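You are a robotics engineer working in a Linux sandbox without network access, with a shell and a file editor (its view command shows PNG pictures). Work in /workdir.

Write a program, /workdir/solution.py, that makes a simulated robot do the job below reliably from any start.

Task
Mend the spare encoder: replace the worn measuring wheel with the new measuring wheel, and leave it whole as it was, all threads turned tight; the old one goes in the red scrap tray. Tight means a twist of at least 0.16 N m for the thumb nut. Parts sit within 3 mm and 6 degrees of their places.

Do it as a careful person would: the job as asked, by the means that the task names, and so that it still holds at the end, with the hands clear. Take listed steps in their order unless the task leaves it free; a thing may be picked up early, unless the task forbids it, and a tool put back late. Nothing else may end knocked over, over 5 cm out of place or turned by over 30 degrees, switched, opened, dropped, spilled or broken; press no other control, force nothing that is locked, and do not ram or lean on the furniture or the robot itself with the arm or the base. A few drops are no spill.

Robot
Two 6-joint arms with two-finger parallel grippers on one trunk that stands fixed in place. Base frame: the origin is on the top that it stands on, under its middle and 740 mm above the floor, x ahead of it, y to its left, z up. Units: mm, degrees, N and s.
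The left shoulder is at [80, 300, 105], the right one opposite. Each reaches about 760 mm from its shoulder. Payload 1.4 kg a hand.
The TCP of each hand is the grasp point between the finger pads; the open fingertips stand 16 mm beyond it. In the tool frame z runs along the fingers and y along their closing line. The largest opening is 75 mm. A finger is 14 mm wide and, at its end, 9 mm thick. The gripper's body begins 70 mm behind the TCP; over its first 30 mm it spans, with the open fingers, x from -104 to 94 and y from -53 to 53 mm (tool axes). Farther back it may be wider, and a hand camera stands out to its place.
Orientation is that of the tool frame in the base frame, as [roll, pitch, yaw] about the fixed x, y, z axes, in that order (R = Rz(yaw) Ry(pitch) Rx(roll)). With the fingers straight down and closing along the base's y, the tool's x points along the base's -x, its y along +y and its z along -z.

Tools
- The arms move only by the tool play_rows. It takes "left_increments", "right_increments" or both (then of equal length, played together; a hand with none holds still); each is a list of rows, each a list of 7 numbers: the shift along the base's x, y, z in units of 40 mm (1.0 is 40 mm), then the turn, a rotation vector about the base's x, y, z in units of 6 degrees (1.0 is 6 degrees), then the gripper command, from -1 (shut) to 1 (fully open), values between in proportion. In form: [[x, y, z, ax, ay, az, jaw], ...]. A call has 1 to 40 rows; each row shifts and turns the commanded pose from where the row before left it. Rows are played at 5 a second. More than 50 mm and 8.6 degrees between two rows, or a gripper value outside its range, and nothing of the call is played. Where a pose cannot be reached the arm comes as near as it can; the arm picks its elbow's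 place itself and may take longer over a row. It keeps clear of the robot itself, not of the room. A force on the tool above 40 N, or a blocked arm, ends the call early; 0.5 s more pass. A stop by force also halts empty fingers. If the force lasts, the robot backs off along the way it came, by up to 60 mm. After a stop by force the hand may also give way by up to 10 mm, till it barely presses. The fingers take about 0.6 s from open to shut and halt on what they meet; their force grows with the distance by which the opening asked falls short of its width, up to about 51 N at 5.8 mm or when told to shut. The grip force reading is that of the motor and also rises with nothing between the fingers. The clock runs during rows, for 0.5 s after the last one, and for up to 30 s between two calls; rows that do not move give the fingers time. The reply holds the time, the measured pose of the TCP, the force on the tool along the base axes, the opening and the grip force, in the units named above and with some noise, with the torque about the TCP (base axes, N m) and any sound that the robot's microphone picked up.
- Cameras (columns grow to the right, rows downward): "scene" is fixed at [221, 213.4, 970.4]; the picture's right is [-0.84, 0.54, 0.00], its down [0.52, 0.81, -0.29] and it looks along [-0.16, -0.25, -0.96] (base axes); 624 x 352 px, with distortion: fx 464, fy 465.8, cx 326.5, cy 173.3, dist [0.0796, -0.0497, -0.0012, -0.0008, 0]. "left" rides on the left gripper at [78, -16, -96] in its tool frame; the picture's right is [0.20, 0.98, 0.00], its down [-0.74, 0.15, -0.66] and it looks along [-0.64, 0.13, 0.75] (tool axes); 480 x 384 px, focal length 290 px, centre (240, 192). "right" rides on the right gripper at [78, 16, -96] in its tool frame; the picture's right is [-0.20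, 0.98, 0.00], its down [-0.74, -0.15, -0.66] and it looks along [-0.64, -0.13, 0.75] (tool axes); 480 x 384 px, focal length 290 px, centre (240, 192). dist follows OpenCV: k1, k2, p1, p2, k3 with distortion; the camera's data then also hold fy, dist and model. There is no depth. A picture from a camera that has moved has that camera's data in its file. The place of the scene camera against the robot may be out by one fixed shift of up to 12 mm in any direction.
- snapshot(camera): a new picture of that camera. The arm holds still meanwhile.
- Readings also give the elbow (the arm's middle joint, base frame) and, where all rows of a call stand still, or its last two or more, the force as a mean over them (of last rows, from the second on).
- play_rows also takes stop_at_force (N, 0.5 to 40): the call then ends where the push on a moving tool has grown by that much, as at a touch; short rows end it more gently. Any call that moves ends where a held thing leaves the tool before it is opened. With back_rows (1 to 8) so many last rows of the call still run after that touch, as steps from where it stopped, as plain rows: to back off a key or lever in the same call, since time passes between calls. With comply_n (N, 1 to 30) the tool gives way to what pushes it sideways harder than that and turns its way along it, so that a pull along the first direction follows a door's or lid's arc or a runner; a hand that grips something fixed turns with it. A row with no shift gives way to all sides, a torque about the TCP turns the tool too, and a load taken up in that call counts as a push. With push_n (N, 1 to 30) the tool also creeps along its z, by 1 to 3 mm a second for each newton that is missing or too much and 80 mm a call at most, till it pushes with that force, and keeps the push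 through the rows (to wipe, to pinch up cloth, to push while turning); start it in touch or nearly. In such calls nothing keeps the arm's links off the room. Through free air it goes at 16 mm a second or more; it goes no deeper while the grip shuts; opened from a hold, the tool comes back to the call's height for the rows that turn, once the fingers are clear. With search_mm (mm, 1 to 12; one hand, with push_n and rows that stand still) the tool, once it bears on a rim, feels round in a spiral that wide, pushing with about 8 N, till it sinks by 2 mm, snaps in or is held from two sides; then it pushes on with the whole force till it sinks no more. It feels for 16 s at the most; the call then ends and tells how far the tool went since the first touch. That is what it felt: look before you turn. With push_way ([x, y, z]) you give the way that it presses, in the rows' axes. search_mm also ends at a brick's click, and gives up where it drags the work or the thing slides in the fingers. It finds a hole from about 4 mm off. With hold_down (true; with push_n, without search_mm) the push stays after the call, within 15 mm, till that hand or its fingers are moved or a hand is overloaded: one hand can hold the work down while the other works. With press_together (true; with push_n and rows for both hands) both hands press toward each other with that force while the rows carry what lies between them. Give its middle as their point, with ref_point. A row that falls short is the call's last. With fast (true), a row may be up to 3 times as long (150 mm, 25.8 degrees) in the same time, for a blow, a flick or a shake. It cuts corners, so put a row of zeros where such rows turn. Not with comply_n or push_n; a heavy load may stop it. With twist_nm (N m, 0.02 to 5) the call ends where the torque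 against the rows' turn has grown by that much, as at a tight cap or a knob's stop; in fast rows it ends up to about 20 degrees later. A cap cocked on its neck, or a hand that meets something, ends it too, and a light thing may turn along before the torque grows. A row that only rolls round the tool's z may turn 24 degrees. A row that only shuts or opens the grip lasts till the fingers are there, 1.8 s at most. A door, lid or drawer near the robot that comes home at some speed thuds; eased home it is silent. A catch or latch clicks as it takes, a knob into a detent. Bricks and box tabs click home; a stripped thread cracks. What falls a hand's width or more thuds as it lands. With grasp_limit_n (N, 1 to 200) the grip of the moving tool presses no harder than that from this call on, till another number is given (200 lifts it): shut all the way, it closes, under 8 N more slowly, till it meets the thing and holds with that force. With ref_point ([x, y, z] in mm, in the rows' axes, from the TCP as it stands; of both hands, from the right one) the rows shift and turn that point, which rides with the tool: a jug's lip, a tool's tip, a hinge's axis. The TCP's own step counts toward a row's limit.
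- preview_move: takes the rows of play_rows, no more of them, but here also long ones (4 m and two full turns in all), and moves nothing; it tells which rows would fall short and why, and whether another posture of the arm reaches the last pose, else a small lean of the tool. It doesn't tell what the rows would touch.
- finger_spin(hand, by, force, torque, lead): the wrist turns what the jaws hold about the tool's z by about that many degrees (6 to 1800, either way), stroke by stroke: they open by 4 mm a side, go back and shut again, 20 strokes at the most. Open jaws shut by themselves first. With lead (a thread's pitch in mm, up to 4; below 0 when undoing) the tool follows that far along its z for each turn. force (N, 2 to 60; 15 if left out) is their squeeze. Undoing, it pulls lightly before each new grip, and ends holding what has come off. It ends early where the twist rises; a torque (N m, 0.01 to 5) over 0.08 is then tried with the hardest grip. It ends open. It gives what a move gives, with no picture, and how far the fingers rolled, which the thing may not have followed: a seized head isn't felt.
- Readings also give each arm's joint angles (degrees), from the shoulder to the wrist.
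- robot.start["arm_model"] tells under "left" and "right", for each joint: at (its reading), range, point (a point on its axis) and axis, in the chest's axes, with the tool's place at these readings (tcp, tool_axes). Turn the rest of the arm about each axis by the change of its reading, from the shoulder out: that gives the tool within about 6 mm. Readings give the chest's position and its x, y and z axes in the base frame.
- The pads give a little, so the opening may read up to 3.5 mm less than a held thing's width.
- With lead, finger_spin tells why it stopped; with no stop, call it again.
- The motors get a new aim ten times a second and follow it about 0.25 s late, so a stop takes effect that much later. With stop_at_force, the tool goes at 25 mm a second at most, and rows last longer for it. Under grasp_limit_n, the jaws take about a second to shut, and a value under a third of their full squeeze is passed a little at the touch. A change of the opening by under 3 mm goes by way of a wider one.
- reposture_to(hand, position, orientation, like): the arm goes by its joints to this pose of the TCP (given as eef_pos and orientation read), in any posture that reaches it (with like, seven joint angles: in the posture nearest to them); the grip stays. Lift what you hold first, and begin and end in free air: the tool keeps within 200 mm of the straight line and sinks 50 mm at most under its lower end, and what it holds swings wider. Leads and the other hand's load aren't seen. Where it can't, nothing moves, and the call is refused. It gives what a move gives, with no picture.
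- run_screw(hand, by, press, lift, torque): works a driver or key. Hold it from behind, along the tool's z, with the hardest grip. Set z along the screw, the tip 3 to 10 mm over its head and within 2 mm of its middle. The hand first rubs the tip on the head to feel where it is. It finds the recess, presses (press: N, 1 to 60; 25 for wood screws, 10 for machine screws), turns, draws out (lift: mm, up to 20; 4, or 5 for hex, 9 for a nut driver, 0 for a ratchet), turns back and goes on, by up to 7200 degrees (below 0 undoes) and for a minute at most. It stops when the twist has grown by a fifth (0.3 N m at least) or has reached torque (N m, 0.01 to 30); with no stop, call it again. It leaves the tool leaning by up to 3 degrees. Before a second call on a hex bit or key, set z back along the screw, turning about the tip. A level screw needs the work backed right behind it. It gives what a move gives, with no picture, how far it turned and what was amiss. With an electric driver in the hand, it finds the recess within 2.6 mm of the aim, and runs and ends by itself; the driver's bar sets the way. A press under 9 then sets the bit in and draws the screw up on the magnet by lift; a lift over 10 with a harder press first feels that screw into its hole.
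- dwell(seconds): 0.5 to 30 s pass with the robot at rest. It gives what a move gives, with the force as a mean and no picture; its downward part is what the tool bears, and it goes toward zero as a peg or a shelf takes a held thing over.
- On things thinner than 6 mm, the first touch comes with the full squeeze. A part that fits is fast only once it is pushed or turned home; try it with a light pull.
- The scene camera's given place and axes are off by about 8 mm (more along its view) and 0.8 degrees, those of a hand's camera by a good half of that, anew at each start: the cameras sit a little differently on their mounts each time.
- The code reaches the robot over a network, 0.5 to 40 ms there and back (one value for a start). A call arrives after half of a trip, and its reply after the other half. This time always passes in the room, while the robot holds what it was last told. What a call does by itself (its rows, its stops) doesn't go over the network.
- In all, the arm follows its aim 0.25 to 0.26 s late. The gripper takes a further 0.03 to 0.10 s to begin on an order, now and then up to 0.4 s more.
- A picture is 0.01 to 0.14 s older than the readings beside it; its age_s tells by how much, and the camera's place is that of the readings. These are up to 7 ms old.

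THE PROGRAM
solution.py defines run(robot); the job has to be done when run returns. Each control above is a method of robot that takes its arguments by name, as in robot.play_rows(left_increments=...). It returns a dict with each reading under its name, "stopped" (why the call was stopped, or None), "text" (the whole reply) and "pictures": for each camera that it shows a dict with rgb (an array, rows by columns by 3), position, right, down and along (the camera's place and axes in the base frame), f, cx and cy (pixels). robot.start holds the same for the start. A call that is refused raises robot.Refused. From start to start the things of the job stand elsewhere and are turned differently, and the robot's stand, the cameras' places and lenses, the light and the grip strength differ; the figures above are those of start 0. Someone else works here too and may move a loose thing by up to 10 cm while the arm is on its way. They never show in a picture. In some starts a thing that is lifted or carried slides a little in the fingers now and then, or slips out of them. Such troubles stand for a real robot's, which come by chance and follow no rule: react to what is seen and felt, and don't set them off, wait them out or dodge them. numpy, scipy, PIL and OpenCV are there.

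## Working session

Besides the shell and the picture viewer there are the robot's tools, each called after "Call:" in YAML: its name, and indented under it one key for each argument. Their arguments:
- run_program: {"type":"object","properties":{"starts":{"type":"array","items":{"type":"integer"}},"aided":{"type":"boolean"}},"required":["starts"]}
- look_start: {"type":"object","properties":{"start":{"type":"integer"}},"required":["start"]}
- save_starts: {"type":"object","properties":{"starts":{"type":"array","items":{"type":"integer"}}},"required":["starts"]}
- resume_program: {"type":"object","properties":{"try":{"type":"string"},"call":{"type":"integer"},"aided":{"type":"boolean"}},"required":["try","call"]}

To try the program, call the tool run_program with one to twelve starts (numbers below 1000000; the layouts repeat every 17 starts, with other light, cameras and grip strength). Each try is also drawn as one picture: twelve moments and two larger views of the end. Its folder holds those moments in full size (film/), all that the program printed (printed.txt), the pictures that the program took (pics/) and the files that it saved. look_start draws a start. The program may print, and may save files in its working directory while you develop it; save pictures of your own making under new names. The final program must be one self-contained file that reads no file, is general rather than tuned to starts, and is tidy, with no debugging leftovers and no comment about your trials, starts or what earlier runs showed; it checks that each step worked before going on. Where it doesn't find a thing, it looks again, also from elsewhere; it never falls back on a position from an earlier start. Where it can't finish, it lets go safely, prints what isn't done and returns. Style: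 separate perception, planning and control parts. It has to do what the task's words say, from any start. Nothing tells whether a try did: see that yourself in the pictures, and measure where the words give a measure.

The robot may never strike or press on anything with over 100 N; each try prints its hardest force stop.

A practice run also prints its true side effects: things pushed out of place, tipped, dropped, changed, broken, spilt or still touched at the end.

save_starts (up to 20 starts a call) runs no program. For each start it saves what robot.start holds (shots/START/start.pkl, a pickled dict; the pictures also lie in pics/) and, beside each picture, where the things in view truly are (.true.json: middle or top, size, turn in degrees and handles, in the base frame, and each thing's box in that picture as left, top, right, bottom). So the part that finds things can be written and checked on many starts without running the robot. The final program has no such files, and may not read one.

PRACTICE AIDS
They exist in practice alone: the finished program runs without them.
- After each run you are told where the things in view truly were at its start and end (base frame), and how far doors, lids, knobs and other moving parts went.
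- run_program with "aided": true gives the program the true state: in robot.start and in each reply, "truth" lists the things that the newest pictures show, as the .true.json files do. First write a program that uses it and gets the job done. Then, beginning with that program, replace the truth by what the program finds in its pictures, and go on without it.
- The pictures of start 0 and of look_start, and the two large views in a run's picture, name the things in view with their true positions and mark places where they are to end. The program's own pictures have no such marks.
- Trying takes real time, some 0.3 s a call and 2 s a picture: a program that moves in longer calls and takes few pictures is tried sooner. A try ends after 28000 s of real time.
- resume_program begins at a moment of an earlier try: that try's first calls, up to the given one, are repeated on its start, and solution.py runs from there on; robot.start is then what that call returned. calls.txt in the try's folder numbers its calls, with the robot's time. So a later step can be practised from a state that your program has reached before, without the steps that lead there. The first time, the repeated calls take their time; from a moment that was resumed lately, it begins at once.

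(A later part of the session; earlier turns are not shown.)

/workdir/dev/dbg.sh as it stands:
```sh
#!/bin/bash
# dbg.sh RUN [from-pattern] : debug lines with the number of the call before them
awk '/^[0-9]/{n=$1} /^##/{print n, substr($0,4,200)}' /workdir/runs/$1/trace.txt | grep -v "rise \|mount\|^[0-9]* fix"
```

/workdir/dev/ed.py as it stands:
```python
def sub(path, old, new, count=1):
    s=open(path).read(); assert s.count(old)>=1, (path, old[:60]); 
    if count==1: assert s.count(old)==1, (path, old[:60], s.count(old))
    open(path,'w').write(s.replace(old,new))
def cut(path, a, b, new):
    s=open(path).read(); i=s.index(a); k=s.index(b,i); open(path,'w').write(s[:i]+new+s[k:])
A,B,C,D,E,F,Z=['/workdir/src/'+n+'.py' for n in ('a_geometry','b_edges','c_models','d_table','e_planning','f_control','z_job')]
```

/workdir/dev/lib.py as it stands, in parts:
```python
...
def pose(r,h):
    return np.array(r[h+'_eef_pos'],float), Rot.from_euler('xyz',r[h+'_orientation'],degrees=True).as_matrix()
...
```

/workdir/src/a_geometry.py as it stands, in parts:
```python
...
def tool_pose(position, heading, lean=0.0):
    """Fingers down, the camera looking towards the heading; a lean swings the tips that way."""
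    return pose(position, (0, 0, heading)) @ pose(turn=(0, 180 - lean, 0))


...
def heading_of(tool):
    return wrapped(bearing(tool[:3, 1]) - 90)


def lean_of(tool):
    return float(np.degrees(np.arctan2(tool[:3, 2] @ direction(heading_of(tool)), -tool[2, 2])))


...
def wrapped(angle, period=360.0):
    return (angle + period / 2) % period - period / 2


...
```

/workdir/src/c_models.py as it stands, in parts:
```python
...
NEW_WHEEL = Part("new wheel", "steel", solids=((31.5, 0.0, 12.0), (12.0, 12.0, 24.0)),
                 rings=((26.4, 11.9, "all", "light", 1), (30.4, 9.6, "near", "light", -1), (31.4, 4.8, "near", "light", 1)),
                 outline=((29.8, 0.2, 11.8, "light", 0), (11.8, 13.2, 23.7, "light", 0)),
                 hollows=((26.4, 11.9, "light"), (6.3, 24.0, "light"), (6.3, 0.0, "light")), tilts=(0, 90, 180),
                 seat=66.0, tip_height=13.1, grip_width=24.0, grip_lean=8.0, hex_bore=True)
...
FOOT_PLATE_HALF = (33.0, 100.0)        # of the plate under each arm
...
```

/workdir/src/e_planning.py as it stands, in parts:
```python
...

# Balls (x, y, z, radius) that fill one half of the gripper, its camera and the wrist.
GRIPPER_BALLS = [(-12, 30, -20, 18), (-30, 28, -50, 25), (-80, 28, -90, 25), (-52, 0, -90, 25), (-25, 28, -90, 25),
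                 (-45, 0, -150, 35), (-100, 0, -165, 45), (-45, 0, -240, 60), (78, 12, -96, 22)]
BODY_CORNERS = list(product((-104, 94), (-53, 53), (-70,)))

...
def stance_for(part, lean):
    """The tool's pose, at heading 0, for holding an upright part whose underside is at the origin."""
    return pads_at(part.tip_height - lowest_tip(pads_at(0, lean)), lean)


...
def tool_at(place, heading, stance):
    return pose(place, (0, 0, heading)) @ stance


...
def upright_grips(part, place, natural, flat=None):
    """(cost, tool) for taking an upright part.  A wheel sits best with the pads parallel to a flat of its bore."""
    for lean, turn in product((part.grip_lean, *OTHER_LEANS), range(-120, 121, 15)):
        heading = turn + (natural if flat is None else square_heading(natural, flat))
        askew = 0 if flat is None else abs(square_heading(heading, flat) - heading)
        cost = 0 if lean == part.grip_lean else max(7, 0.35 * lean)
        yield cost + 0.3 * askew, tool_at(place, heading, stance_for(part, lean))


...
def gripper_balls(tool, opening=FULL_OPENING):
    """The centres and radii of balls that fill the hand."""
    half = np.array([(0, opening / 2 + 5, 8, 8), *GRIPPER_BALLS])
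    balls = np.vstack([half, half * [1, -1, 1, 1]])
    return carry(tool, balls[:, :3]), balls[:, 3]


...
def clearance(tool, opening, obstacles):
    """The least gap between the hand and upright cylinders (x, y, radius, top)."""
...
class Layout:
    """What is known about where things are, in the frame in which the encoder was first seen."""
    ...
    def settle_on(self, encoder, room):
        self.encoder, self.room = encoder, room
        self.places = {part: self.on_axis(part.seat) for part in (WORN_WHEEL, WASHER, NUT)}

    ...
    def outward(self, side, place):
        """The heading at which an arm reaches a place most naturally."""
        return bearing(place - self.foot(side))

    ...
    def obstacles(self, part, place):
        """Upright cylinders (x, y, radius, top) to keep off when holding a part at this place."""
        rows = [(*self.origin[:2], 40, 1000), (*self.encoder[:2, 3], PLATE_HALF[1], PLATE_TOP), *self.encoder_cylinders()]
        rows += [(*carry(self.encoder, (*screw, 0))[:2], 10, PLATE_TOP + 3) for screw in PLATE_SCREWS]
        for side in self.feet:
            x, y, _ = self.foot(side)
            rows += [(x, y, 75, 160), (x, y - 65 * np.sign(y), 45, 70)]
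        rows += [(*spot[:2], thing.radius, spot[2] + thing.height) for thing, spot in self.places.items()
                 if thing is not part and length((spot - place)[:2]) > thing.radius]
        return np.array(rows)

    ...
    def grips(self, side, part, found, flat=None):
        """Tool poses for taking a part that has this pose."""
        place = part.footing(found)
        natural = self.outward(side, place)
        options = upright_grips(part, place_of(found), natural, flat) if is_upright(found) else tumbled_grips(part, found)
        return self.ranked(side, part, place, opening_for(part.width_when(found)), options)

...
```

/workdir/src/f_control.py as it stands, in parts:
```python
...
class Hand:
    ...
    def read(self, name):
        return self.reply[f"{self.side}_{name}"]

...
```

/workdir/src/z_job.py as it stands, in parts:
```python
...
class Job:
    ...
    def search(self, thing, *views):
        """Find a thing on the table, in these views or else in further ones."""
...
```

```bash
cd /workdir && grep -E "^(19[7-9]|20[0-9]|21[0-2]|30[2-9]|31[0-4]|48[4-9]|49[0-7]) " runs/025_start228/trace.txt | cut -c1-330;  dev/dbg.sh 025_start228 | sed -n '50,75p' | cut -c1-200
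```

```text
197 reaches<<genexpr><route<hover<hover_to_take<take every row is in reach
198 travel<travel<hover<hover_to_take<take_from_tabl t310.1 l d[-273.5 -130.1  -40.3   -2.2    2.4 -162. ] p[27.5, 139.6, 80.4] o[175.5, 8.2, 17.1] F[-1.4, -3.3, 0.3] Mz0.03 w39.7 g0.1 
199 look<sight_on_table<take_from_table<take<fit<per left new m [32, 167, 12] y-81 t0; clamp [254, 76, 5] y-69 t0; thumb [194, 146, 11] y-6 t0; worn  [205, -132, 16] y-101 t0
200 reaches<<genexpr><route<hover<hover_to_take<take every row is in reach
201 travel<travel<hover<hover_to_take<take_from_tabl t312.1 l d[-11.5  -4.3  -7.    3.5 -18.1  -8. ] p[16.9, 140.1, 70.4] o[176.6, -10.3, 8.6] F[2.9, 1.7, -2.3] Mz-0.07 w39.7 g0.0 
202 _steer<lower<take_from_table<take<fit<persist t312.8 l d[ -0.4   4.8 -12.   -0.6  -0.1   0.3] p[14.6, 142.6, 61.6] o[176.2, -10.0, 8.7] F[1.1, -1.9, 2.2] Mz-0.1 w39.7 g0.0 
203 _steer<lower<take_from_table<take<fit<persist t313.8 l d[ 1.2  3.1 -7.4 -0.3 -0.2  0.3] p[15.9, 144.8, 54.9] o[175.5, -10.4, 9.2] F[0.4, -2.7, 1.6] Mz-0.1 w39.7 g0.1 
204 _steer<lower<take_from_table<take<fit<persist t314.5 l d[ 0.3  1.5 -0.7  0.1  0.1  0. ] p[15.8, 145.5, 52.7] o[175.4, -10.3, 9.2] F[-1.0, -2.8, 2.8] Mz-0.04 w39.9 g0.1 
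205 look<sight_on_table<take_from_table<take<fit<per left new m [32, 167, 12] y-81 t0; clamp [254, 76, 5] y-69 t0; thumb [194, 146, 11] y-6 t0; worn  [205, -132, 16] y-101 t0
206 _steer<lower<lower_round<take_from_table<take<fi t315.3 l d[-3.7  1.3 -6.   0.2  0.2  0. ] p[12.5, 147.1, 49.0] o[175.3, -10.2, 9.1] F[1.1, 0.7, 1.9] Mz0.02 w39.9 g0.1 
207 _steer<lower<lower_round<take_from_table<take<fi t316.1 l d[ 0.  0. -6.  0.  0.  0.] p[12.1, 146.6, 47.5] o[175.2, -10.2, 9.1] F[-1.5, -3.6, 7.6] Mz0.04 w39.9 g0.0 
208 relax<ease_off<lower_round<take_from_table<take< t316.8 l d[0.  0.  7.8 0.  0.  0. ] p[12.9, 147.3, 48.3] o[175.4, -10.4, 9.1] F[-1.1, -1.4, 0.1] Mz0.07 w39.9 g0.0 
209 ease_off<lower_round<take_from_table<take<fit<pe t317.5 l d[0.  0.  1.5 0.  0.  0. ] p[12.6, 147.3, 48.7] o[175.4, -10.4, 9.1] F[0.9, -0.6, -1.0] Mz0.01 w39.9 g0.1 
210 ease_off<lower_round<take_from_table<take<fit<pe t318.2 l d[0.  0.  1.5 0.  0.  0. ] p[12.7, 147.3, 48.8] o[175.4, -10.4, 9.1] F[1.3, -1.6, -1.3] Mz-0.04 w39.9 g0.1 
211 rise<withdraw<free_hand<persist t319.4 l d[ 0.   0.  18.3  0.   0.   0. ] p[13.4, 147.7, 66.0] o[175.5, -10.5, 9.1] F[4.6, 0.6, -3.9] Mz-0.03 w39.9 g0.1 
212 reaches<<genexpr><route<hover<study<take_from_ta every row is in reach
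302 reaches<<genexpr><route<hover<hover_to_take<take every row is in reach
303 travel<travel<hover<hover_to_take<take_from_tabl t333.0 l d[  4.8   2.1 -35.4   0.    0.    1.7] p[20.2, 141.8, 84.3] o[-178.3, 11.6, 120.7] F[-2.5, -1.1, 1.9] Mz0.01 w39.7 g0.0 
304 look<sight_on_table<take_from_table<take<fit<per left new m [32, 167, 12] y-81 t0; clamp [254, 76, 5] y-69 t0; thumb [194, 146, 11] y-6 t0; worn  [205, -132, 16] y-101 t0
305 reaches<<genexpr><route<hover<hover_to_take<take every row is in reach
306 travel<travel<hover<hover_to_take<take_from_tabl t334.9 l d[  1.4  -3.1 -11.   14.4  11.1   6.8] p[21.6, 139.1, 70.0] o[-178.1, -5.8, 128.1] F[-1.8, 2.9, -1.0] Mz0.01 w39.7 g0.0 
307 _steer<lower<take_from_table<take<fit<persist t335.7 l d[  1.1   5.7 -12.    0.3   0.1   0.3] p[22.9, 143.0, 59.7] o[-178.2, -6.1, 128.6] F[-1.3, -1.8, 1.4] Mz0.06 w39.7 g0.1 
308 _steer<lower<take_from_table<take<fit<persist t336.4 l d[ 0.2  3.  -6.8  0.1 -0.  -0. ] p[23.4, 146.8, 53.1] o[-178.4, -6.4, 128.7] F[-0.1, -4.3, 2.0] Mz0.04 w39.7 g0.1 
309 look<sight_on_table<take_from_table<take<fit<per left new m [32, 167, 12] y-81 t0; clamp [254, 76, 5] y-69 t0; thumb [194, 146, 11] y-6 t0; worn  [205, -132, 16] y-101 t0
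310 _steer<lower<lower_round<take_from_table<take<fi t337.2 l d[ 1.2  2.7 -6.  -0.2 -0.1 -0.1] p[24.3, 148.6, 47.4] o[-178.3, -6.3, 128.7] F[-1.4, -5.0, 1.4] Mz0.02 w39.7 g0.0 
311 _steer<lower<lower_round<take_from_table<take<fi t337.9 l d[ 0.5  1.5 -6.  -0.1 -0.1 -0.1] p[23.7, 147.3, 43.7] o[-177.4, -5.8, 128.7] F[1.2, -5.2, 6.2] Mz-0.06 w39.7 g0.1 
312 _steer<lower<lower_round<take_from_table<take<fi t338.7 l d[ 0.  0. -6.  0.  0.  0.] p[21.5, 145.6, 39.4] o[-176.3, -5.7, 128.6] F[-1.4, -1.8, 3.4] Mz-0.01 w39.6 g0.1 
313 _steer<lower<lower_round<take_from_table<take<fi t339.4 l d[ 2.5  0.6 -3.9  1.1 -0.9 -0.1] p[24.1, 145.7, 33.7] o[-177.6, -6.2, 128.7] F[-1.5, -2.5, 1.8] Mz0.03 w39.6 g0.0 
314 rise<withdraw<free_hand<persist t340.9 l d[ 0.   0.  39.1  0.   0.   0. ] p[26.2, 150.2, 65.8] o[-178.8, -6.8, 128.6] F[-1.2, -0.1, -2.9] Mz0.05 w39.7 g0.0 
484 reaches<<genexpr><route<hover<hover_to_take<take every row is in reach
485 travel<travel<hover<hover_to_take<take_from_tabl t370.2 l d[   8.2    8.7  -40.6  -14.4   -4.  -102.4] p[27.9, 145.3, 78.4] o[176.0, 9.0, 31.9] F[-0.7, 2.1, 0.3] Mz0.08 w40.1 g0.2 
486 look<sight_on_table<take_from_table<take<fit<per left new m [32, 167, 12] y-81 t0; clamp [254, 76, 5] y-69 t0; thumb [194, 146, 11] y-6 t0; worn  [205, -132, 16] y-101 t0
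487 reaches<<genexpr><route<hover<hover_to_take<take every row is in reach
488 travel<travel<hover<hover_to_take<take_from_tabl t372.1 l d[ -6.2  -7.3  -4.5  -6.3  11.8 -10.7] p[21.1, 137.6, 73.4] o[175.4, 22.1, 20.7] F[-1.7, -0.7, 1.9] Mz0.04 w40.1 g0.1 
489 _steer<lower<take_from_table<take<fit<persist t373.0 l d[  0.3   7.5 -12.   -0.1   0.3   0.2] p[21.4, 147.5, 61.1] o[175.5, 22.5, 20.8] F[-3.4, 0.9, -1.1] Mz0.07 w40.1 g0.1 
490 _steer<lower<take_from_table<take<fit<persist t373.8 l d[ 0.1  0.5 -6.9 -0.   0.1  0.2] p[21.3, 146.7, 55.3] o[175.5, 22.5, 20.8] F[-0.4, 0.6, 3.1] Mz0.01 w40.1 g0.1 
491 _steer<lower<take_from_table<take<fit<persist t374.5 l d[ 0.1  1.1 -1.1 -0.   0.1  0.2] p[21.1, 147.3, 54.4] o[175.6, 22.5, 20.9] F[-1.5, -1.6, 2.0] Mz0.04 w40.1 g0.0 
492 look<sight_on_table<take_from_table<take<fit<per left new m [32, 167, 12] y-81 t0; clamp [254, 76, 5] y-69 t0; thumb [194, 146, 11] y-6 t0; worn  [205, -132, 16] y-101 t0
493 _steer<lower<lower_round<take_from_table<take<fi t375.3 l d[ 3.3  1.4 -6.  -0.1 -0.   0.1] p[22.4, 143.9, 49.9] o[174.7, 23.4, 20.4] F[-3.3, -2.1, 3.9] Mz0.08 w40.1 g0.1 
494 _steer<lower<lower_round<take_from_table<take<fi t376.1 l d[ 2.4  0.5 -6.   0.7 -0.4  0.2] p[25.1, 139.3, 47.1] o[173.7, 23.6, 20.3] F[-0.6, -0.9, 3.4] Mz-0.04 w40.0 g0.0 
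495 _steer<lower<lower_round<take_from_table<take<fi t376.9 l d[ 0.  0. -6.  0.  0.  0.] p[24.5, 136.1, 42.2] o[173.2, 24.0, 20.1] F[-2.3, -1.1, 3.7] Mz0.05 w40.0 g0.0 
496 _steer<lower<lower_round<take_from_table<take<fi t377.7 l d[ 0.9  0.  -4.6  1.8 -0.5  0. ] p[23.9, 135.4, 37.7] o[174.4, 23.4, 20.7] F[1.6, -0.7, 4.5] Mz-0.04 w40.0 g0.1 
497 rise<withdraw<free_hand<persist t379.2 l d[ 0.   0.  39.7  0.   0.   0. ] p[27.4, 151.7, 65.2] o[178.2, 21.2, 22.3] F[0.0, -0.8, -2.3] Mz-0.02 w40.1 g0.0 
517 spot new wheel [ 20.8 146.2   0. ] 0.71
532 hover left [ 19.5 146.6  29.9] heading 91 lean 8 rank 1
534 spot new wheel [ 26.6 147.    0. ] 0.82
534 lying new wheel [(60, 1, -4), (20, 167, -18), (18, 158, -43), (16, 162, -8), (13, 124, 131), (9, 128, 166), (9, 121, -136)] [ 21.9 148.7   1.2] [np.float64(0.64)]
534 lying new wheel [(142, 0, -9), (39, 174, -12), (33, 14, 173), (30, 174, -2), (18, 159, -49), (9, 150, 31), (8, 139, -131)] [ 28.2 151.    1.8] [np.float64(0.78)]
538 hover left [ 26.5 150.5  32. ] heading -59 lean -10 rank 0
540 table new wheel [ 19.8 150.    1.9] 1 130 0.95 72
541 hover left [ 18.2 149.5  32.4] heading -64 lean -10 rank 0
545 table new wheel [ 17.8 149.2   1.8] 1 50 0.97 69
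548 miss [-0.1 -0.6  0.2  0.   0.  -0.2] 0.0
551 held new wheel 1.0 66 [-4.5  0.2 29.4] [12.  -0.2]
551 bore in hand -1.7 2.4
971 Setback: the left arm finds no way to lay the new wheel down.
1392 Setback: the left arm finds no way to lay the new wheel down.
1813 Setback: the left arm finds no way to lay the new wheel down.
2233 Setback: the left arm finds no way to lay the new wheel down.
2653 Setback: the left arm finds no way to lay the new wheel down.
3073 Setback: the left arm finds no way to lay the new wheel down.
3493 Setback: the left arm finds no way to lay the new wheel down.
3913 Setback: the left arm finds no way to lay the new wheel down.
4333 Setback: the left arm finds no way to lay the new wheel down.
4333 Stopped: it failed 12 times.  Not done: fit the new wheel; refit the washer; tighten the thumb nut
4753 The left hand could not be cleared: the left arm finds no way to lay the new wheel down.
4774 set down [304.1 279.3  -1.3] 12
4783 real time 3905
```

```bash
cd /workdir && python3 - <<'EOF'
import pickle,numpy as np
L=pickle.load(open('runs/025_start228/log.pkl','rb'))
print(L[0][2]['arm_model']['left'])
for i in (198,201,204,206,207,303,308,311,313,485,491,494,496):
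    o=L[i][2]
    if 'left_eef_pos' in o: print(i,o['left_eef_pos'],o['left_joint angles'],o['left_elbow'],o['left_wrist_force'],o['left_moment'])
EOF
ls runs/025_start228/film
```

```text
{'at': [0.6, 4.38, 0.0, 101.2, 74.73, 89.6, 0.63], 'range': [[-148.0, 173.0], [-88.0, 118.0], [0.0, 0.0], [2.0, 175.0], [-88.0, 88.0], [2.0, 178.0], [-118.0, 118.0]], 'point': [[60.0, 300.0, -40.9], [80.0, 299.8, 0.0], [80.0, 299.8, 0.0], [100.2, 299.6, 263.3], [352.3, 296.9, 255.2], [391.4, 296.5, 181.0], [351.7, 296.7, 145.9]], 'axis': [[0.0, 0.0, -1.0], [0.0105, 0.9999, 0.0], [0.0, 0.0, 0.0], [0.0105, 0.9999, 0.0], [0.0105, 0.9999, 0.0], [0.9999, -0.0105, -0.0054], [0.0055, 0.0069, 1.0]], 'slides': [False, False, False, False, False, False, False], 'tcp': [307.0, 295.8, 15.2], 'tool_axes': [[-1.0, -0.0005, 0.0055], [-0.0005, 1.0, -0.0069], [-0.0055, -0.0069, -1.0]]}
198 [27.5, 139.6, 80.4] [109.8, -26.8, 0.0, 134.4, 63.8, 86.2, -52.4] [94.3, 393.3, 338.6] [-1.4, -3.3, 0.3] [-0.08, 0.01, 0.03]
201 [16.9, 140.1, 70.4] [125.9, -13.0, 0.0, 131.1, 66.7, 99.7, -45.3] [80.5, 329.2, 362.4] [2.9, 1.7, -2.3] [0.03, 0.04, -0.07]
204 [15.8, 145.5, 52.7] [127.6, -13.1, 0.0, 135.5, 62.1, 100.4, -43.1] [82.6, 330.6, 363.7] [-1.0, -2.8, 2.8] [0.08, 0.02, -0.04]
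206 [12.5, 147.1, 49.0] [128.8, -12.8, 0.0, 136.1, 61.1, 100.3, -42.1] [84.5, 329.5, 362.3] [1.1, 0.7, 1.9] [0.08, -0.03, 0.02]
207 [12.1, 146.6, 47.5] [128.9, -12.5, 0.0, 136.3, 60.6, 100.4, -42.1] [84.1, 327.6, 363.3] [-1.5, -3.6, 7.6] [0.43, 0.0, 0.04]
303 [20.2, 141.8, 84.3] [100.5, -26.5, 0.0, 133.1, 63.5, 96.3, 40.5] [75.6, 394.4, 339.6] [-2.5, -1.1, 1.9] [0.06, -0.03, 0.01]
308 [23.4, 146.8, 53.1] [88.3, -12.3, 0.0, 133.5, 63.0, 84.9, 36.9] [56.5, 336.7, 366.9] [-0.1, -4.3, 2.0] [0.07, -0.05, 0.04]
311 [23.7, 147.3, 43.7] [87.9, -12.8, 0.0, 136.0, 59.9, 84.5, 36.5] [58.6, 337.3, 361.5] [1.2, -5.2, 6.2] [0.26, -0.09, -0.06]
313 [24.1, 145.7, 33.7] [87.7, -10.9, 0.0, 137.2, 57.3, 84.4, 36.3] [59.8, 330.5, 365.3] [-1.5, -2.5, 1.8] [0.13, 0.07, 0.03]
485 [27.9, 145.3, 78.4] [109.0, -27.3, 0.0, 135.0, 62.8, 87.4, -38.6] [92.4, 392.0, 343.5] [-0.7, 2.1, 0.3] [-0.04, -0.06, 0.08]
491 [21.1, 147.3, 54.4] [99.4, -36.4, 0.0, 145.1, 55.6, 73.1, -56.6] [85.2, 436.0, 317.1] [-1.5, -1.6, 2.0] [0.08, -0.03, 0.04]
494 [25.1, 139.3, 47.1] [97.1, -36.4, 0.0, 147.1, 52.1, 72.4, -58.6] [75.7, 436.2, 319.8] [-0.6, -0.9, 3.4] [0.17, 0.11, -0.04]
496 [23.9, 135.4, 37.7] [97.3, -33.9, 0.0, 148.2, 49.2, 72.3, -58.3] [76.9, 426.1, 324.3] [1.6, -0.7, 4.5] [0.17, 0.03, -0.04]
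00_0s.png
01_16s.png
02_50s.png
03_72s.png
04_105s.png
05_135s.png
06_195s.png
07_241s.png
08_339s.png
09_421s.png
10_545s.png
11_577s.png
```

```bash
cd /workdir && python3 - <<'EOF'
import pickle,re,collections
for r in ('025_start228','025_start244','022_start229','022_start231','022_start222'):
    try: L=pickle.load(open(f'runs/{r}/log.pkl','rb'))
    except Exception as e: print(r,e); continue
    c=collections.Counter(); ex={}
    for i,(n,k,o) in enumerate(L):
        if n=='preview_move':
            t=o['text']; rows=len(next(iter(k.values())))
            m=re.search(r'short: row ([\d, ]+)',t); short=[int(x) for x in m.group(1).split(',')] if m else []
            key=(re.sub(r'[\d.]+(, \d+)*','N',t), rows in short, bool(short) and short[0]<=2); c[key]+=1; ex[key]=(i,t,list(o))
    print(r)
    for k,v in c.most_common(12): print('  ',v,k[1:],k[0][28:])
print(next(iter(ex.values())))
EOF
grep -E "^(55[1-9]|56[0-6]) " runs/025_start228/trace.txt | cut -c1-250
```

```text
025_start228
   2443 (True, True) row N (row N: the arm would meet the robot's body; short by N mm and N degrees; another posture of the arm reaches the last pose)
   1360 (True, False) row N (row N: the arm would meet the robot's body; short by N mm and N degrees; another posture of the arm reaches the last pose)
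   439 (False, False) row N (row N: the arm would meet the robot's body; short by N mm and N degrees; another posture of the arm reaches the last pose)
   70 (True, False) row N (row N: the arm would meet the robot's body; short by N mm and N degrees; no clear posture reaches the last pose from here; it does with the tool turned by [NNN] degrees about the base axes)
   42 (True, False) row N (row N: the arm would meet the robot's body; short by N mm and N degrees; no clear posture reaches the last pose from here; it does with the tool turned by [N, -NN] degrees about the base axes)
   38 (True, False) row N (row N: the arm would meet the robot's body; short by N mm and N degrees; no clear posture reaches the last pose from here)
   32 (False, True) row N (row N: the arm would meet the robot's body; short by N mm and N degrees; another posture of the arm reaches the last pose)
   28 (True, False) row N (row N: the arm would meet the robot's body; short by N mm and N degrees; no clear posture reaches the last pose from here; it does with the tool turned by [-NNN] degrees about the base axes)
   27 (False, False) 
   14 (True, True) row N (row N: the arm would meet the robot's body; short by N mm and N degrees; no clear posture reaches the last pose from here; it does with the tool turned by [-NNN] degrees about the base axes)
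   14 (True, False) row N (row N: the arm would meet the robot's body; short by N mm and N degrees; no clear posture reaches the last pose from here; it does with the tool turned by [N, -N, -N] degrees about the base axes)
   2 (True, False) row N (row N: joint N at its end (N is at the shoulder); short by N mm and N degrees; no clear posture reaches the last pose from here)
025_start244
   269 (True, False) row N (row N: the arm would meet the robot's body; short by N mm and N degrees; no clear posture reaches the last pose from here)
   29 (False, False) 
   28 (True, False) row N (row N: the arm would meet the robot's body; short by N mm and N degrees; no clear posture reaches the last pose from here; it does with the tool turned by [-NN, -N] degrees about the base axes)
   14 (False, False) row N (row N: the arm would meet the robot's body; short by N mm and N degrees; another posture of the arm reaches the last pose)
   12 (True, False) row N (row N: joint N at its end (N is at the shoulder); short by N mm and N degrees; no clear posture reaches the last pose from here)
   8 (True, True) row N (row N: the arm would meet the robot's body; short by N mm and N degrees; no clear posture reaches the last pose from here)
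   5 (False, False) row N (row N: the arm would meet the robot's body; short by N mm and N degrees; no clear posture reaches the last pose from here)
022_start229
   907 (True, False)  row N (row N: the arm would meet the robot's body; short by N mm and N degrees; another posture of the arm reaches the last pose)
   820 (True, False) row N (row N: the arm would meet the robot's body; short by N mm and N degrees; another posture of the arm reaches the last pose)
   276 (True, False)  row N (row N: the arm would meet the robot's body; short by N mm and N degrees; no clear posture reaches the last pose from here; it does with the tool turned by [-NNN] degrees about the base axes)
   210 (True, False) row N (row N: the arm would meet the robot's body; short by N mm and N degrees; no clear posture reaches the last pose from here; it does with the tool turned by [NN, -N] degrees about the base axes)
   146 (True, False)  row N (row N: the arm would meet the robot's body; short by N mm and N degrees; no clear posture reaches the last pose from here; it does with the tool turned by [N, -N, -N] degrees about the base axes)
   126 (True, False) row N (row N: the arm would meet the robot's body; short by N mm and N degrees; no clear posture reaches the last pose from here; it does with the tool turned by [N, -NN] degrees about the base axes)
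   105 (True, False) row N (row N: the arm would meet the robot's body; short by N mm and N degrees; no clear posture reaches the last pose from here; it does with the tool turned by [-N, -NN] degrees about the base axes)
   102 (True, False)  row N (row N: the arm would meet the robot's body; short by N mm and N degrees; no clear posture reaches the last pose from here; it does with the tool turned by [N, -NN] degrees about the base axes)
   82 (True, False)  row N (row N: joint N at its end (N is at the shoulder); short by N mm and N degrees; no clear posture reaches the last pose from here)
   77 (True, False) row N (row N: the arm would meet the robot's body; short by N mm and N degrees; no clear posture reaches the last pose from here)
   72 (True, True) row N (row N: joint N at its end (N is at the shoulder); short by N mm and N degrees; no clear posture reaches the last pose from here; it does with the tool turned by [-N, -N, -N] degrees about the base axes)
   69 (True, False) row N (row N: joint N at its end (N is at the shoulder); short by N mm and N degrees; no clear posture reaches the last pose from here; it does with the tool turned by [-NNN] degrees about the base axes)
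022_start231 [Errno 2] No such file or directory: 'runs/022_start231/log.pkl'
022_start222
   725 (True, False) row N (row N: the arm would meet the robot's body; short by N mm and N degrees; no clear posture reaches the last pose from here)
   211 (True, False)  row N (row N: the arm would meet the robot's body; short by N mm and N degrees; another posture of the arm reaches the last pose)
   112 (True, True) row N (row N: joint N at its end (N is at the shoulder); short by N mm and N degrees; no clear posture reaches the last pose from here)
   88 (False, False) 
   63 (True, True)  row N (row N: the arm would meet the robot's body; short by N mm and N degrees; another posture of the arm reaches the last pose)
   50 (True, False) row N (row N: the arm would meet the robot's body; short by N mm and N degrees; another posture of the arm reaches the last pose)
   35 (True, False) row N (row N: the arm would meet the robot's body; short by N mm and N degrees; no clear posture reaches the last pose from here; it does with the tool turned by [NNN] degrees about the base axes)
   28 (True, False) row N (row N: the arm would meet the robot's body; short by N mm and N degrees; no clear posture reaches the last pose from here; it does with the tool turned by [-NNN] degrees about the base axes)
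   18 (True, True)  row N (row N: the arm would meet the robot's body; short by N mm and N degrees; no clear posture reaches the last pose from here; it does with the tool turned by [NN, -N] degrees about the base axes)
   14 (True, True) row N (row N: joint N at its end (N is at the shoulder); short by N mm and N degrees; no clear posture reaches the last pose from here; it does with the tool turned by [-NNN] degrees about the base axes)
   13 (True, True)  row N (row N: the arm would meet the robot's body; short by N mm and N degrees; no clear posture reaches the last pose from here; it does with the tool turned by [NNN] degrees about the base axes)
   11 (True, True) row N (row N: joint N at its end (N is at the shoulder); short by N mm and N degrees; another posture of the arm reaches the last pose)
(1788, 'every row is in reach', ['stopped', 'text', 'every row is in reach', 'truth', 'pictures'])
551 look<take_from_table<take<fit<persist left new m [35, 163, 34] y-78 t1; clamp [254, 76, 5] y-69 t0; thumb [194, 146, 11] y-6 t0; worn  [205, -132, 16] y-101 t0
552 reaches<<genexpr><route<hover<hover_with_load<la left hand would fall short: row 2, 3, 4, 5, 6, 7, 8, 9, 10, 11, 12, 13, 14, 15, 16, 17 (row 2: the arm would meet the robot's body; short by 6.0 mm and 4.0 degrees; another posture of the arm reach
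553 reaches<<genexpr><route<hover<hover_with_load<la left hand would fall short: row 2, 3, 4, 5, 6, 7, 8, 9, 10, 11, 12, 13, 14, 15, 16, 17 (row 2: the arm would meet the robot's body; short by 56.0 mm and 24.0 degrees; another posture of the arm rea
554 reaches<<genexpr><route<hover<hover_with_load<la left hand would fall short: row 3, 4, 5, 6, 7, 8, 9, 10, 11, 12, 13, 14, 15, 16, 17 (row 3: the arm would meet the robot's body; short by 4.0 mm and 3.0 degrees; another posture of the arm reaches 
555 reaches<<genexpr><route<hover<hover_with_load<la left hand would fall short: row 2, 3, 4, 5, 6, 7, 8, 9, 10, 11, 12, 13, 14, 15, 16, 17 (row 2: the arm would meet the robot's body; short by 13.0 mm and 23.0 degrees; another posture of the arm rea
556 reaches<<genexpr><route<hover<hover_with_load<la left hand would fall short: row 3, 4, 5, 6, 7, 8, 9, 10, 11, 12, 13, 14, 15, 16, 17 (row 3: the arm would meet the robot's body; short by 33.0 mm and 8.0 degrees; another posture of the arm reaches
557 reaches<<genexpr><route<hover<hover_with_load<la left hand would fall short: row 2, 3, 4, 5, 6, 7, 8, 9, 10, 11, 12, 13, 14, 15, 16, 17 (row 2: the arm would meet the robot's body; short by 54.0 mm and 19.0 degrees; another posture of the arm rea
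558 reaches<<genexpr><route<hover<hover_with_load<la left hand would fall short: row 2, 3, 4, 5, 6, 7, 8, 9, 10, 11, 12, 13, 14, 15, 16, 17 (row 2: the arm would meet the robot's body; short by 5.0 mm and 14.0 degrees; another posture of the arm reac
559 reaches<<genexpr><route<hover<hover_with_load<la left hand would fall short: row 2, 3, 4, 5, 6, 7, 8, 9, 10, 11, 12, 13, 14, 15, 16, 17 (row 2: the arm would meet the robot's body; short by 6.0 mm and 4.0 degrees; another posture of the arm reach
560 reaches<<genexpr><route<hover<hover_with_load<la left hand would fall short: row 2, 3, 4, 5, 6, 7, 8, 9, 10, 11, 12, 13, 14, 15, 16, 17 (row 2: the arm would meet the robot's body; short by 55.0 mm and 23.0 degrees; another posture of the arm rea
561 reaches<<genexpr><route<hover<hover_with_load<la left hand would fall short: row 3, 4, 5, 6, 7, 8, 9, 10, 11, 12, 13, 14, 15, 16, 17 (row 3: the arm would meet the robot's body; short by 4.0 mm and 3.0 degrees; another posture of the arm reaches 
562 reaches<<genexpr><route<hover<hover_with_load<la left hand would fall short: row 2, 3, 4, 5, 6, 7, 8, 9, 10, 11, 12, 13, 14, 15, 16, 17 (row 2: the arm would meet the robot's body; short by 13.0 mm and 23.0 degrees; another posture of the arm rea
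563 reaches<<genexpr><route<hover<hover_with_load<la left hand would fall short: row 3, 4, 5, 6, 7, 8, 9, 10, 11, 12, 13, 14, 15, 16, 17 (row 3: the arm would meet the robot's body; short by 33.0 mm and 8.0 degrees; another posture of the arm reaches
564 reaches<<genexpr><route<hover<hover_with_load<la left hand would fall short: row 2, 3, 4, 5, 6, 7, 8, 9, 10, 11, 12, 13, 14, 15, 16, 17 (row 2: the arm would meet the robot's body; short by 53.0 mm and 18.0 degrees; another posture of the arm rea
565 reaches<<genexpr><route<hover<hover_with_load<la left hand would fall short: row 2, 3, 4, 5, 6, 7, 8, 9, 10, 11, 12, 13, 14, 15, 16, 17 (row 2: the arm would meet the robot's body; short by 5.0 mm and 14.0 degrees; another posture of the arm reac
566 reaches<<genexpr><route<hover<hover_with_load<la left hand would fall short: row 2, 3, 4, 5, 6, 7, 8, 9, 10, 11, 12, 13, 14, 15, 16, 17 (row 2: the arm would meet the robot's body; short by 7.0 mm and 4.0 degrees; another posture of the arm reach
```

```bash
cd /workdir && cat > /tmp/e4.py <<'EOF'
exec(open('/workdir/dev/ed.py').read())
sub(E,'''# Balls (x, y, z, radius) that fill one half of the gripper, its camera and the wrist.
GRIPPER_BALLS = [(-12, 30, -20, 18), (-30, 28, -50, 25), (-80, 28, -90, 25), (-52, 0, -90, 25), (-25, 28, -90, 25),
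                 (-45, 0, -150, 35), (-100, 0, -165, 45), (-45, 0, -240, 60), (78, 12, -96, 22)]
''','''# Balls (x, y, z, radius) that fill a finger, y counted from its pad, and one half of the gripper, camera and wrist.
FINGER_BALLS = [(0, 3, 8, 8), (-4, -1, -18, 12), (-25, -1, -25, 10), (-2, 8, -36, 10), (-30, -4, -50, 25)]
GRIPPER_BALLS = [(-80, 28, -90, 25), (-52, 0, -90, 25), (-25, 28, -90, 25),
                 (-45, 0, -150, 35), (-100, 0, -165, 45), (-45, 0, -240, 60), (78, 12, -96, 22)]
''')
sub(E,"half = np.array([(0, opening / 2 + 5, 8, 8), *GRIPPER_BALLS])","half = np.vstack([np.add(FINGER_BALLS, (0, opening / 2, 0, 0)), GRIPPER_BALLS])")
sub(E,'''            rows += [(x, y, 75, 160), (x, y - 65 * np.sign(y), 45, 70)]
''','''            end = y - np.sign(y) * (FOOT_PLATE_HALF[1] - 12)
            rows += [(x, y, 60, 160), (x, y - 65 * np.sign(y), 38, 70), (x - 22, end, 14, 70), (x + 22, end, 14, 70)]
''')
sub(E,"else max(7, 0.35 * lean)","else max(11, 0.35 * lean)")
EOF
python3 /tmp/e4.py; cat > dev/t45.py <<'EOF'
__name__='x'; exec(open('/workdir/dev/load.py').read())
feet={'left':np.array([60.,300,0]),'right':np.array([60.,-300,0])}
lay=Layout(feet,tool_pose((304,296,127),0)); lay.settle_on(pose((130,30,0),(0,0,-90)),None); lay.places={}
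for p in [(32,167),(25,147),(-1,140),(165,234),(122,191),(142,167)]:
    p=np.r_[p,0.]; nat=lay.outward('left',p); ob=lay.obstacles(NEW_WHEEL,p)
    print(p)
    for lean in (8,-10,22):
        for o in (40,32): print('  lean',lean,o,[(h,round(clearance(tool_at(p,nat+h,stance_for(NEW_WHEEL,lean)),o,ob))) for h in range(-105,106,15)])
    print('  best',[(round(wrapped(heading_of(t)-nat)),round(lean_of(t))) for t in lay.grips('left',NEW_WHEEL,pose(p))[:8]])
EOF
python3 dev/t45.py
```

```text
[ 32. 167.   0.]
  lean 8 40 [(-105, -6), (-90, -5), (-75, -7), (-60, -4), (-45, 2), (-30, -20), (-15, -36), (0, -36), (15, -36), (30, -20), (45, 1), (60, -2), (75, -6), (90, -7), (105, -6)]
  lean 8 32 [(-105, -3), (-90, -1), (-75, -3), (-60, -1), (-45, 2), (-30, -20), (-15, -36), (0, -36), (15, -36), (30, -20), (45, 2), (60, 1), (75, -2), (90, -3), (105, -3)]
  lean -10 40 [(-105, -8), (-90, -6), (-75, 1), (-60, 5), (-45, 10), (-30, 0), (-15, -27), (0, -44), (15, -30), (30, 0), (45, 10), (60, 6), (75, 0), (90, -4), (105, -11)]
  lean -10 32 [(-105, -4), (-90, -2), (-75, 4), (-60, 8), (-45, 10), (-30, 0), (-15, -27), (0, -44), (15, -30), (30, 0), (45, 10), (60, 9), (75, 4), (90, 0), (105, -8)]
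  lean 22 40 [(-105, -2), (-90, -4), (-75, -6), (-60, -10), (-45, -8), (-30, -26), (-15, -52), (0, -55), (15, -52), (30, -26), (45, -6), (60, -10), (75, -9), (90, -3), (105, -2)]
  lean 22 32 [(-105, 1), (-90, 0), (-75, -3), (-60, -7), (-45, -6), (-30, -26), (-15, -52), (0, -55), (15, -52), (30, -26), (45, -4), (60, -7), (75, -5), (90, 0), (105, 1)]
  best [(-45, 8), (45, 8), (45, -10), (-45, -10), (60, 8), (-60, 8), (60, -10), (-60, -10)]
[ 25. 147.   0.]
  lean 8 40 [(-105, 11), (-90, 15), (-75, 14), (-60, 17), (-45, 19), (-30, -2), (-15, -16), (0, -16), (15, -16), (30, -2), (45, 19), (60, 18), (75, 14), (90, 14), (105, 12)]
  lean 8 32 [(-105, 15), (-90, 19), (-75, 18), (-60, 20), (-45, 19), (-30, -2), (-15, -16), (0, -16), (15, -16), (30, -2), (45, 19), (60, 20), (75, 18), (90, 18), (105, 16)]
  lean -10 40 [(-105, 13), (-90, 15), (-75, 20), (-60, 26), (-45, 12), (-30, -10), (-15, -37), (0, -63), (15, -50), (30, -19), (45, 2), (60, 25), (75, 21), (90, 16), (105, 8)]
  lean -10 32 [(-105, 17), (-90, 19), (-75, 24), (-60, 29), (-45, 12), (-30, -10), (-15, -37), (0, -63), (15, -50), (30, -19), (45, 2), (60, 25), (75, 25), (90, 20), (105, 12)]
  lean 22 40 [(-105, 15), (-90, 16), (-75, 12), (-60, 10), (-45, 5), (-30, -11), (-15, -33), (0, -36), (15, -33), (30, -11), (45, 13), (60, 10), (75, 12), (90, 16), (105, 15)]
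  lean 22 32 [(-105, 18), (-90, 19), (-75, 16), (-60, 14), (-45, 5), (-30, -11), (-15, -33), (0, -36), (15, -33), (30, -11), (45, 15), (60, 14), (75, 16), (90, 20), (105, 18)]
  best [(-45, 8), (45, 8), (60, 8), (-60, 8), (75, 8), (-75, 8), (-90, 8), (90, 8)]
[ -1. 140.   0.]
  lean 8 40 [(-105, 29), (-90, 30), (-75, 31), (-60, 32), (-45, 23), (-30, 11), (-15, -2), (0, -10), (15, -19), (30, -18), (45, -7), (60, 9), (75, 22), (90, 29), (105, 23)]
  lean 8 32 [(-105, 33), (-90, 34), (-75, 34), (-60, 32), (-45, 23), (-30, 11), (-15, -2), (0, -10), (15, -19), (30, -18), (45, -7), (60, 9), (75, 22), (90, 33), (105, 27)]
  lean -10 40 [(-105, 29), (-90, 33), (-75, 39), (-60, 43), (-45, 32), (-30, 9), (-15, -13), (0, -34), (15, -67), (30, -62), (45, -31), (60, -10), (75, 13), (90, 29), (105, 21)]
  lean -10 32 [(-105, 33), (-90, 37), (-75, 42), (-60, 46), (-45, 32), (-30, 9), (-15, -13), (0, -34), (15, -67), (30, -62), (45, -31), (60, -10), (75, 13), (90, 33), (105, 25)]
  lean 22 40 [(-105, 17), (-90, 28), (-75, 26), (-60, 19), (-45, -1), (-30, -2), (-15, -20), (0, -22), (15, -20), (30, 0), (45, 27), (60, 26), (75, 29), (90, 30), (105, 29)]
  lean 22 32 [(-105, 17), (-90, 28), (-75, 30), (-60, 19), (-45, -1), (-30, -2), (-15, -20), (0, -22), (15, -20), (30, 0), (45, 27), (60, 29), (75, 32), (90, 33), (105, 33)]
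  best [(-45, 8), (-60, 8), (-75, 8), (75, 8), (-90, 8), (90, 8), (-105, 8), (105, 8)]
[165. 234.   0.]
  lean 8 40 [(-105, 9), (-90, 12), (-75, 16), (-60, 18), (-45, -6), (-30, -30), (-15, -48), (0, -48), (15, -48), (30, -30), (45, -6), (60, 18), (75, 16), (90, 12), (105, 9)]
  lean 8 32 [(-105, 9), (-90, 12), (-75, 16), (-60, 18), (-45, -6), (-30, -30), (-15, -48), (0, -48), (15, -48), (30, -30), (45, -6), (60, 18), (75, 16), (90, 12), (105, 9)]
  lean -10 40 [(-105, 4), (-90, 10), (-75, 18), (-60, 13), (-45, -1), (-30, -12), (-15, -17), (0, -15), (15, -17), (30, -12), (45, -1), (60, 13), (75, 29), (90, 20), (105, 7)]
  lean -10 32 [(-105, 7), (-90, 13), (-75, 22), (-60, 13), (-45, -1), (-30, -12), (-15, -17), (0, -15), (15, -17), (30, -12), (45, -1), (60, 13), (75, 29), (90, 20), (105, 7)]
  lean 22 40 [(-105, 7), (-90, 12), (-75, 9), (-60, 8), (-45, -2), (-30, -32), (-15, -60), (0, -65), (15, -60), (30, -32), (45, -2), (60, -1), (75, 9), (90, 12), (105, 7)]
  lean 22 32 [(-105, 7), (-90, 12), (-75, 9), (-60, 8), (-45, -2), (-30, -32), (-15, -60), (0, -65), (15, -60), (30, -32), (45, -2), (60, -1), (75, 9), (90, 12), (105, 7)]
  best [(60, 8), (-60, 8), (75, 8), (-75, 8), (-90, 8), (90, 8), (75, -10), (90, -10)]
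[122. 191.   0.]
  lean 8 40 [(-105, -11), (-90, -9), (-75, -5), (-60, -6), (-45, -7), (-30, -29), (-15, -46), (0, -47), (15, -46), (30, -29), (45, -5), (60, 12), (75, 5), (90, -2), (105, -6)]
  lean 8 32 [(-105, -9), (-90, -7), (-75, -2), (-60, -2), (-45, -5), (-30, -29), (-15, -46), (0, -47), (15, -46), (30, -29), (45, -5), (60, 12), (75, 6), (90, 0), (105, -3)]
  lean -10 40 [(-105, -21), (-90, -11), (-75, -8), (-60, -5), (-45, 0), (-30, -11), (-15, -16), (0, -14), (15, -16), (30, -11), (45, 0), (60, 15), (75, 13), (90, 7), (105, 2)]
  lean -10 32 [(-105, -18), (-90, -8), (-75, -5), (-60, -1), (-45, 0), (-30, -11), (-15, -16), (0, -14), (15, -16), (30, -11), (45, 0), (60, 15), (75, 14), (90, 9), (105, 6)]
  lean 22 40 [(-105, 0), (-90, -1), (-75, -2), (-60, -1), (-45, -7), (-30, -31), (-15, -60), (0, -64), (15, -60), (30, -31), (45, -2), (60, 1), (75, -6), (90, -11), (105, -9)]
  lean 22 32 [(-105, 2), (-90, 1), (-75, 1), (-60, 1), (-45, -3), (-30, -31), (-15, -60), (0, -64), (15, -60), (30, -31), (45, -2), (60, 1), (75, -5), (90, -7), (105, -5)]
  best [(60, 8), (75, 8), (60, -10), (75, -10), (-105, 38), (90, 8), (45, 8), (90, -10)]
[142. 167.   0.]
  lean 8 40 [(-105, 14), (-90, 17), (-75, 23), (-60, 23), (-45, 18), (-30, -3), (-15, -17), (0, -17), (15, -17), (30, -3), (45, 18), (60, 27), (75, 28), (90, 24), (105, 23)]
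  lean 8 32 [(-105, 17), (-90, 21), (-75, 27), (-60, 27), (-45, 18), (-30, -3), (-15, -17), (0, -17), (15, -17), (30, -3), (45, 18), (60, 27), (75, 30), (90, 27), (105, 27)]
  lean -10 40 [(-105, 6), (-90, 16), (-75, 6), (-60, 11), (-45, 12), (-30, 13), (-15, 10), (0, 17), (15, 15), (30, 19), (45, 29), (60, 42), (75, 36), (90, 32), (105, 26)]
  lean -10 32 [(-105, 10), (-90, 19), (-75, 6), (-60, 11), (-45, 12), (-30, 13), (-15, 10), (0, 17), (15, 15), (30, 19), (45, 29), (60, 43), (75, 39), (90, 35), (105, 30)]
  lean 22 40 [(-105, 24), (-90, 23), (-75, 23), (-60, 22), (-45, 16), (-30, -12), (-15, -34), (0, -36), (15, -34), (30, -12), (45, -2), (60, 9), (75, 20), (90, 20), (105, 23)]
  lean 22 32 [(-105, 27), (-90, 26), (-75, 27), (-60, 26), (-45, 16), (-30, -12), (-15, -34), (0, -36), (15, -34), (30, -12), (45, -2), (60, 9), (75, 23), (90, 23), (105, 27)]
  best [(-60, 8), (60, 8), (-75, 8), (75, 8), (45, 8), (-45, 8), (90, 8), (105, 8)]
```

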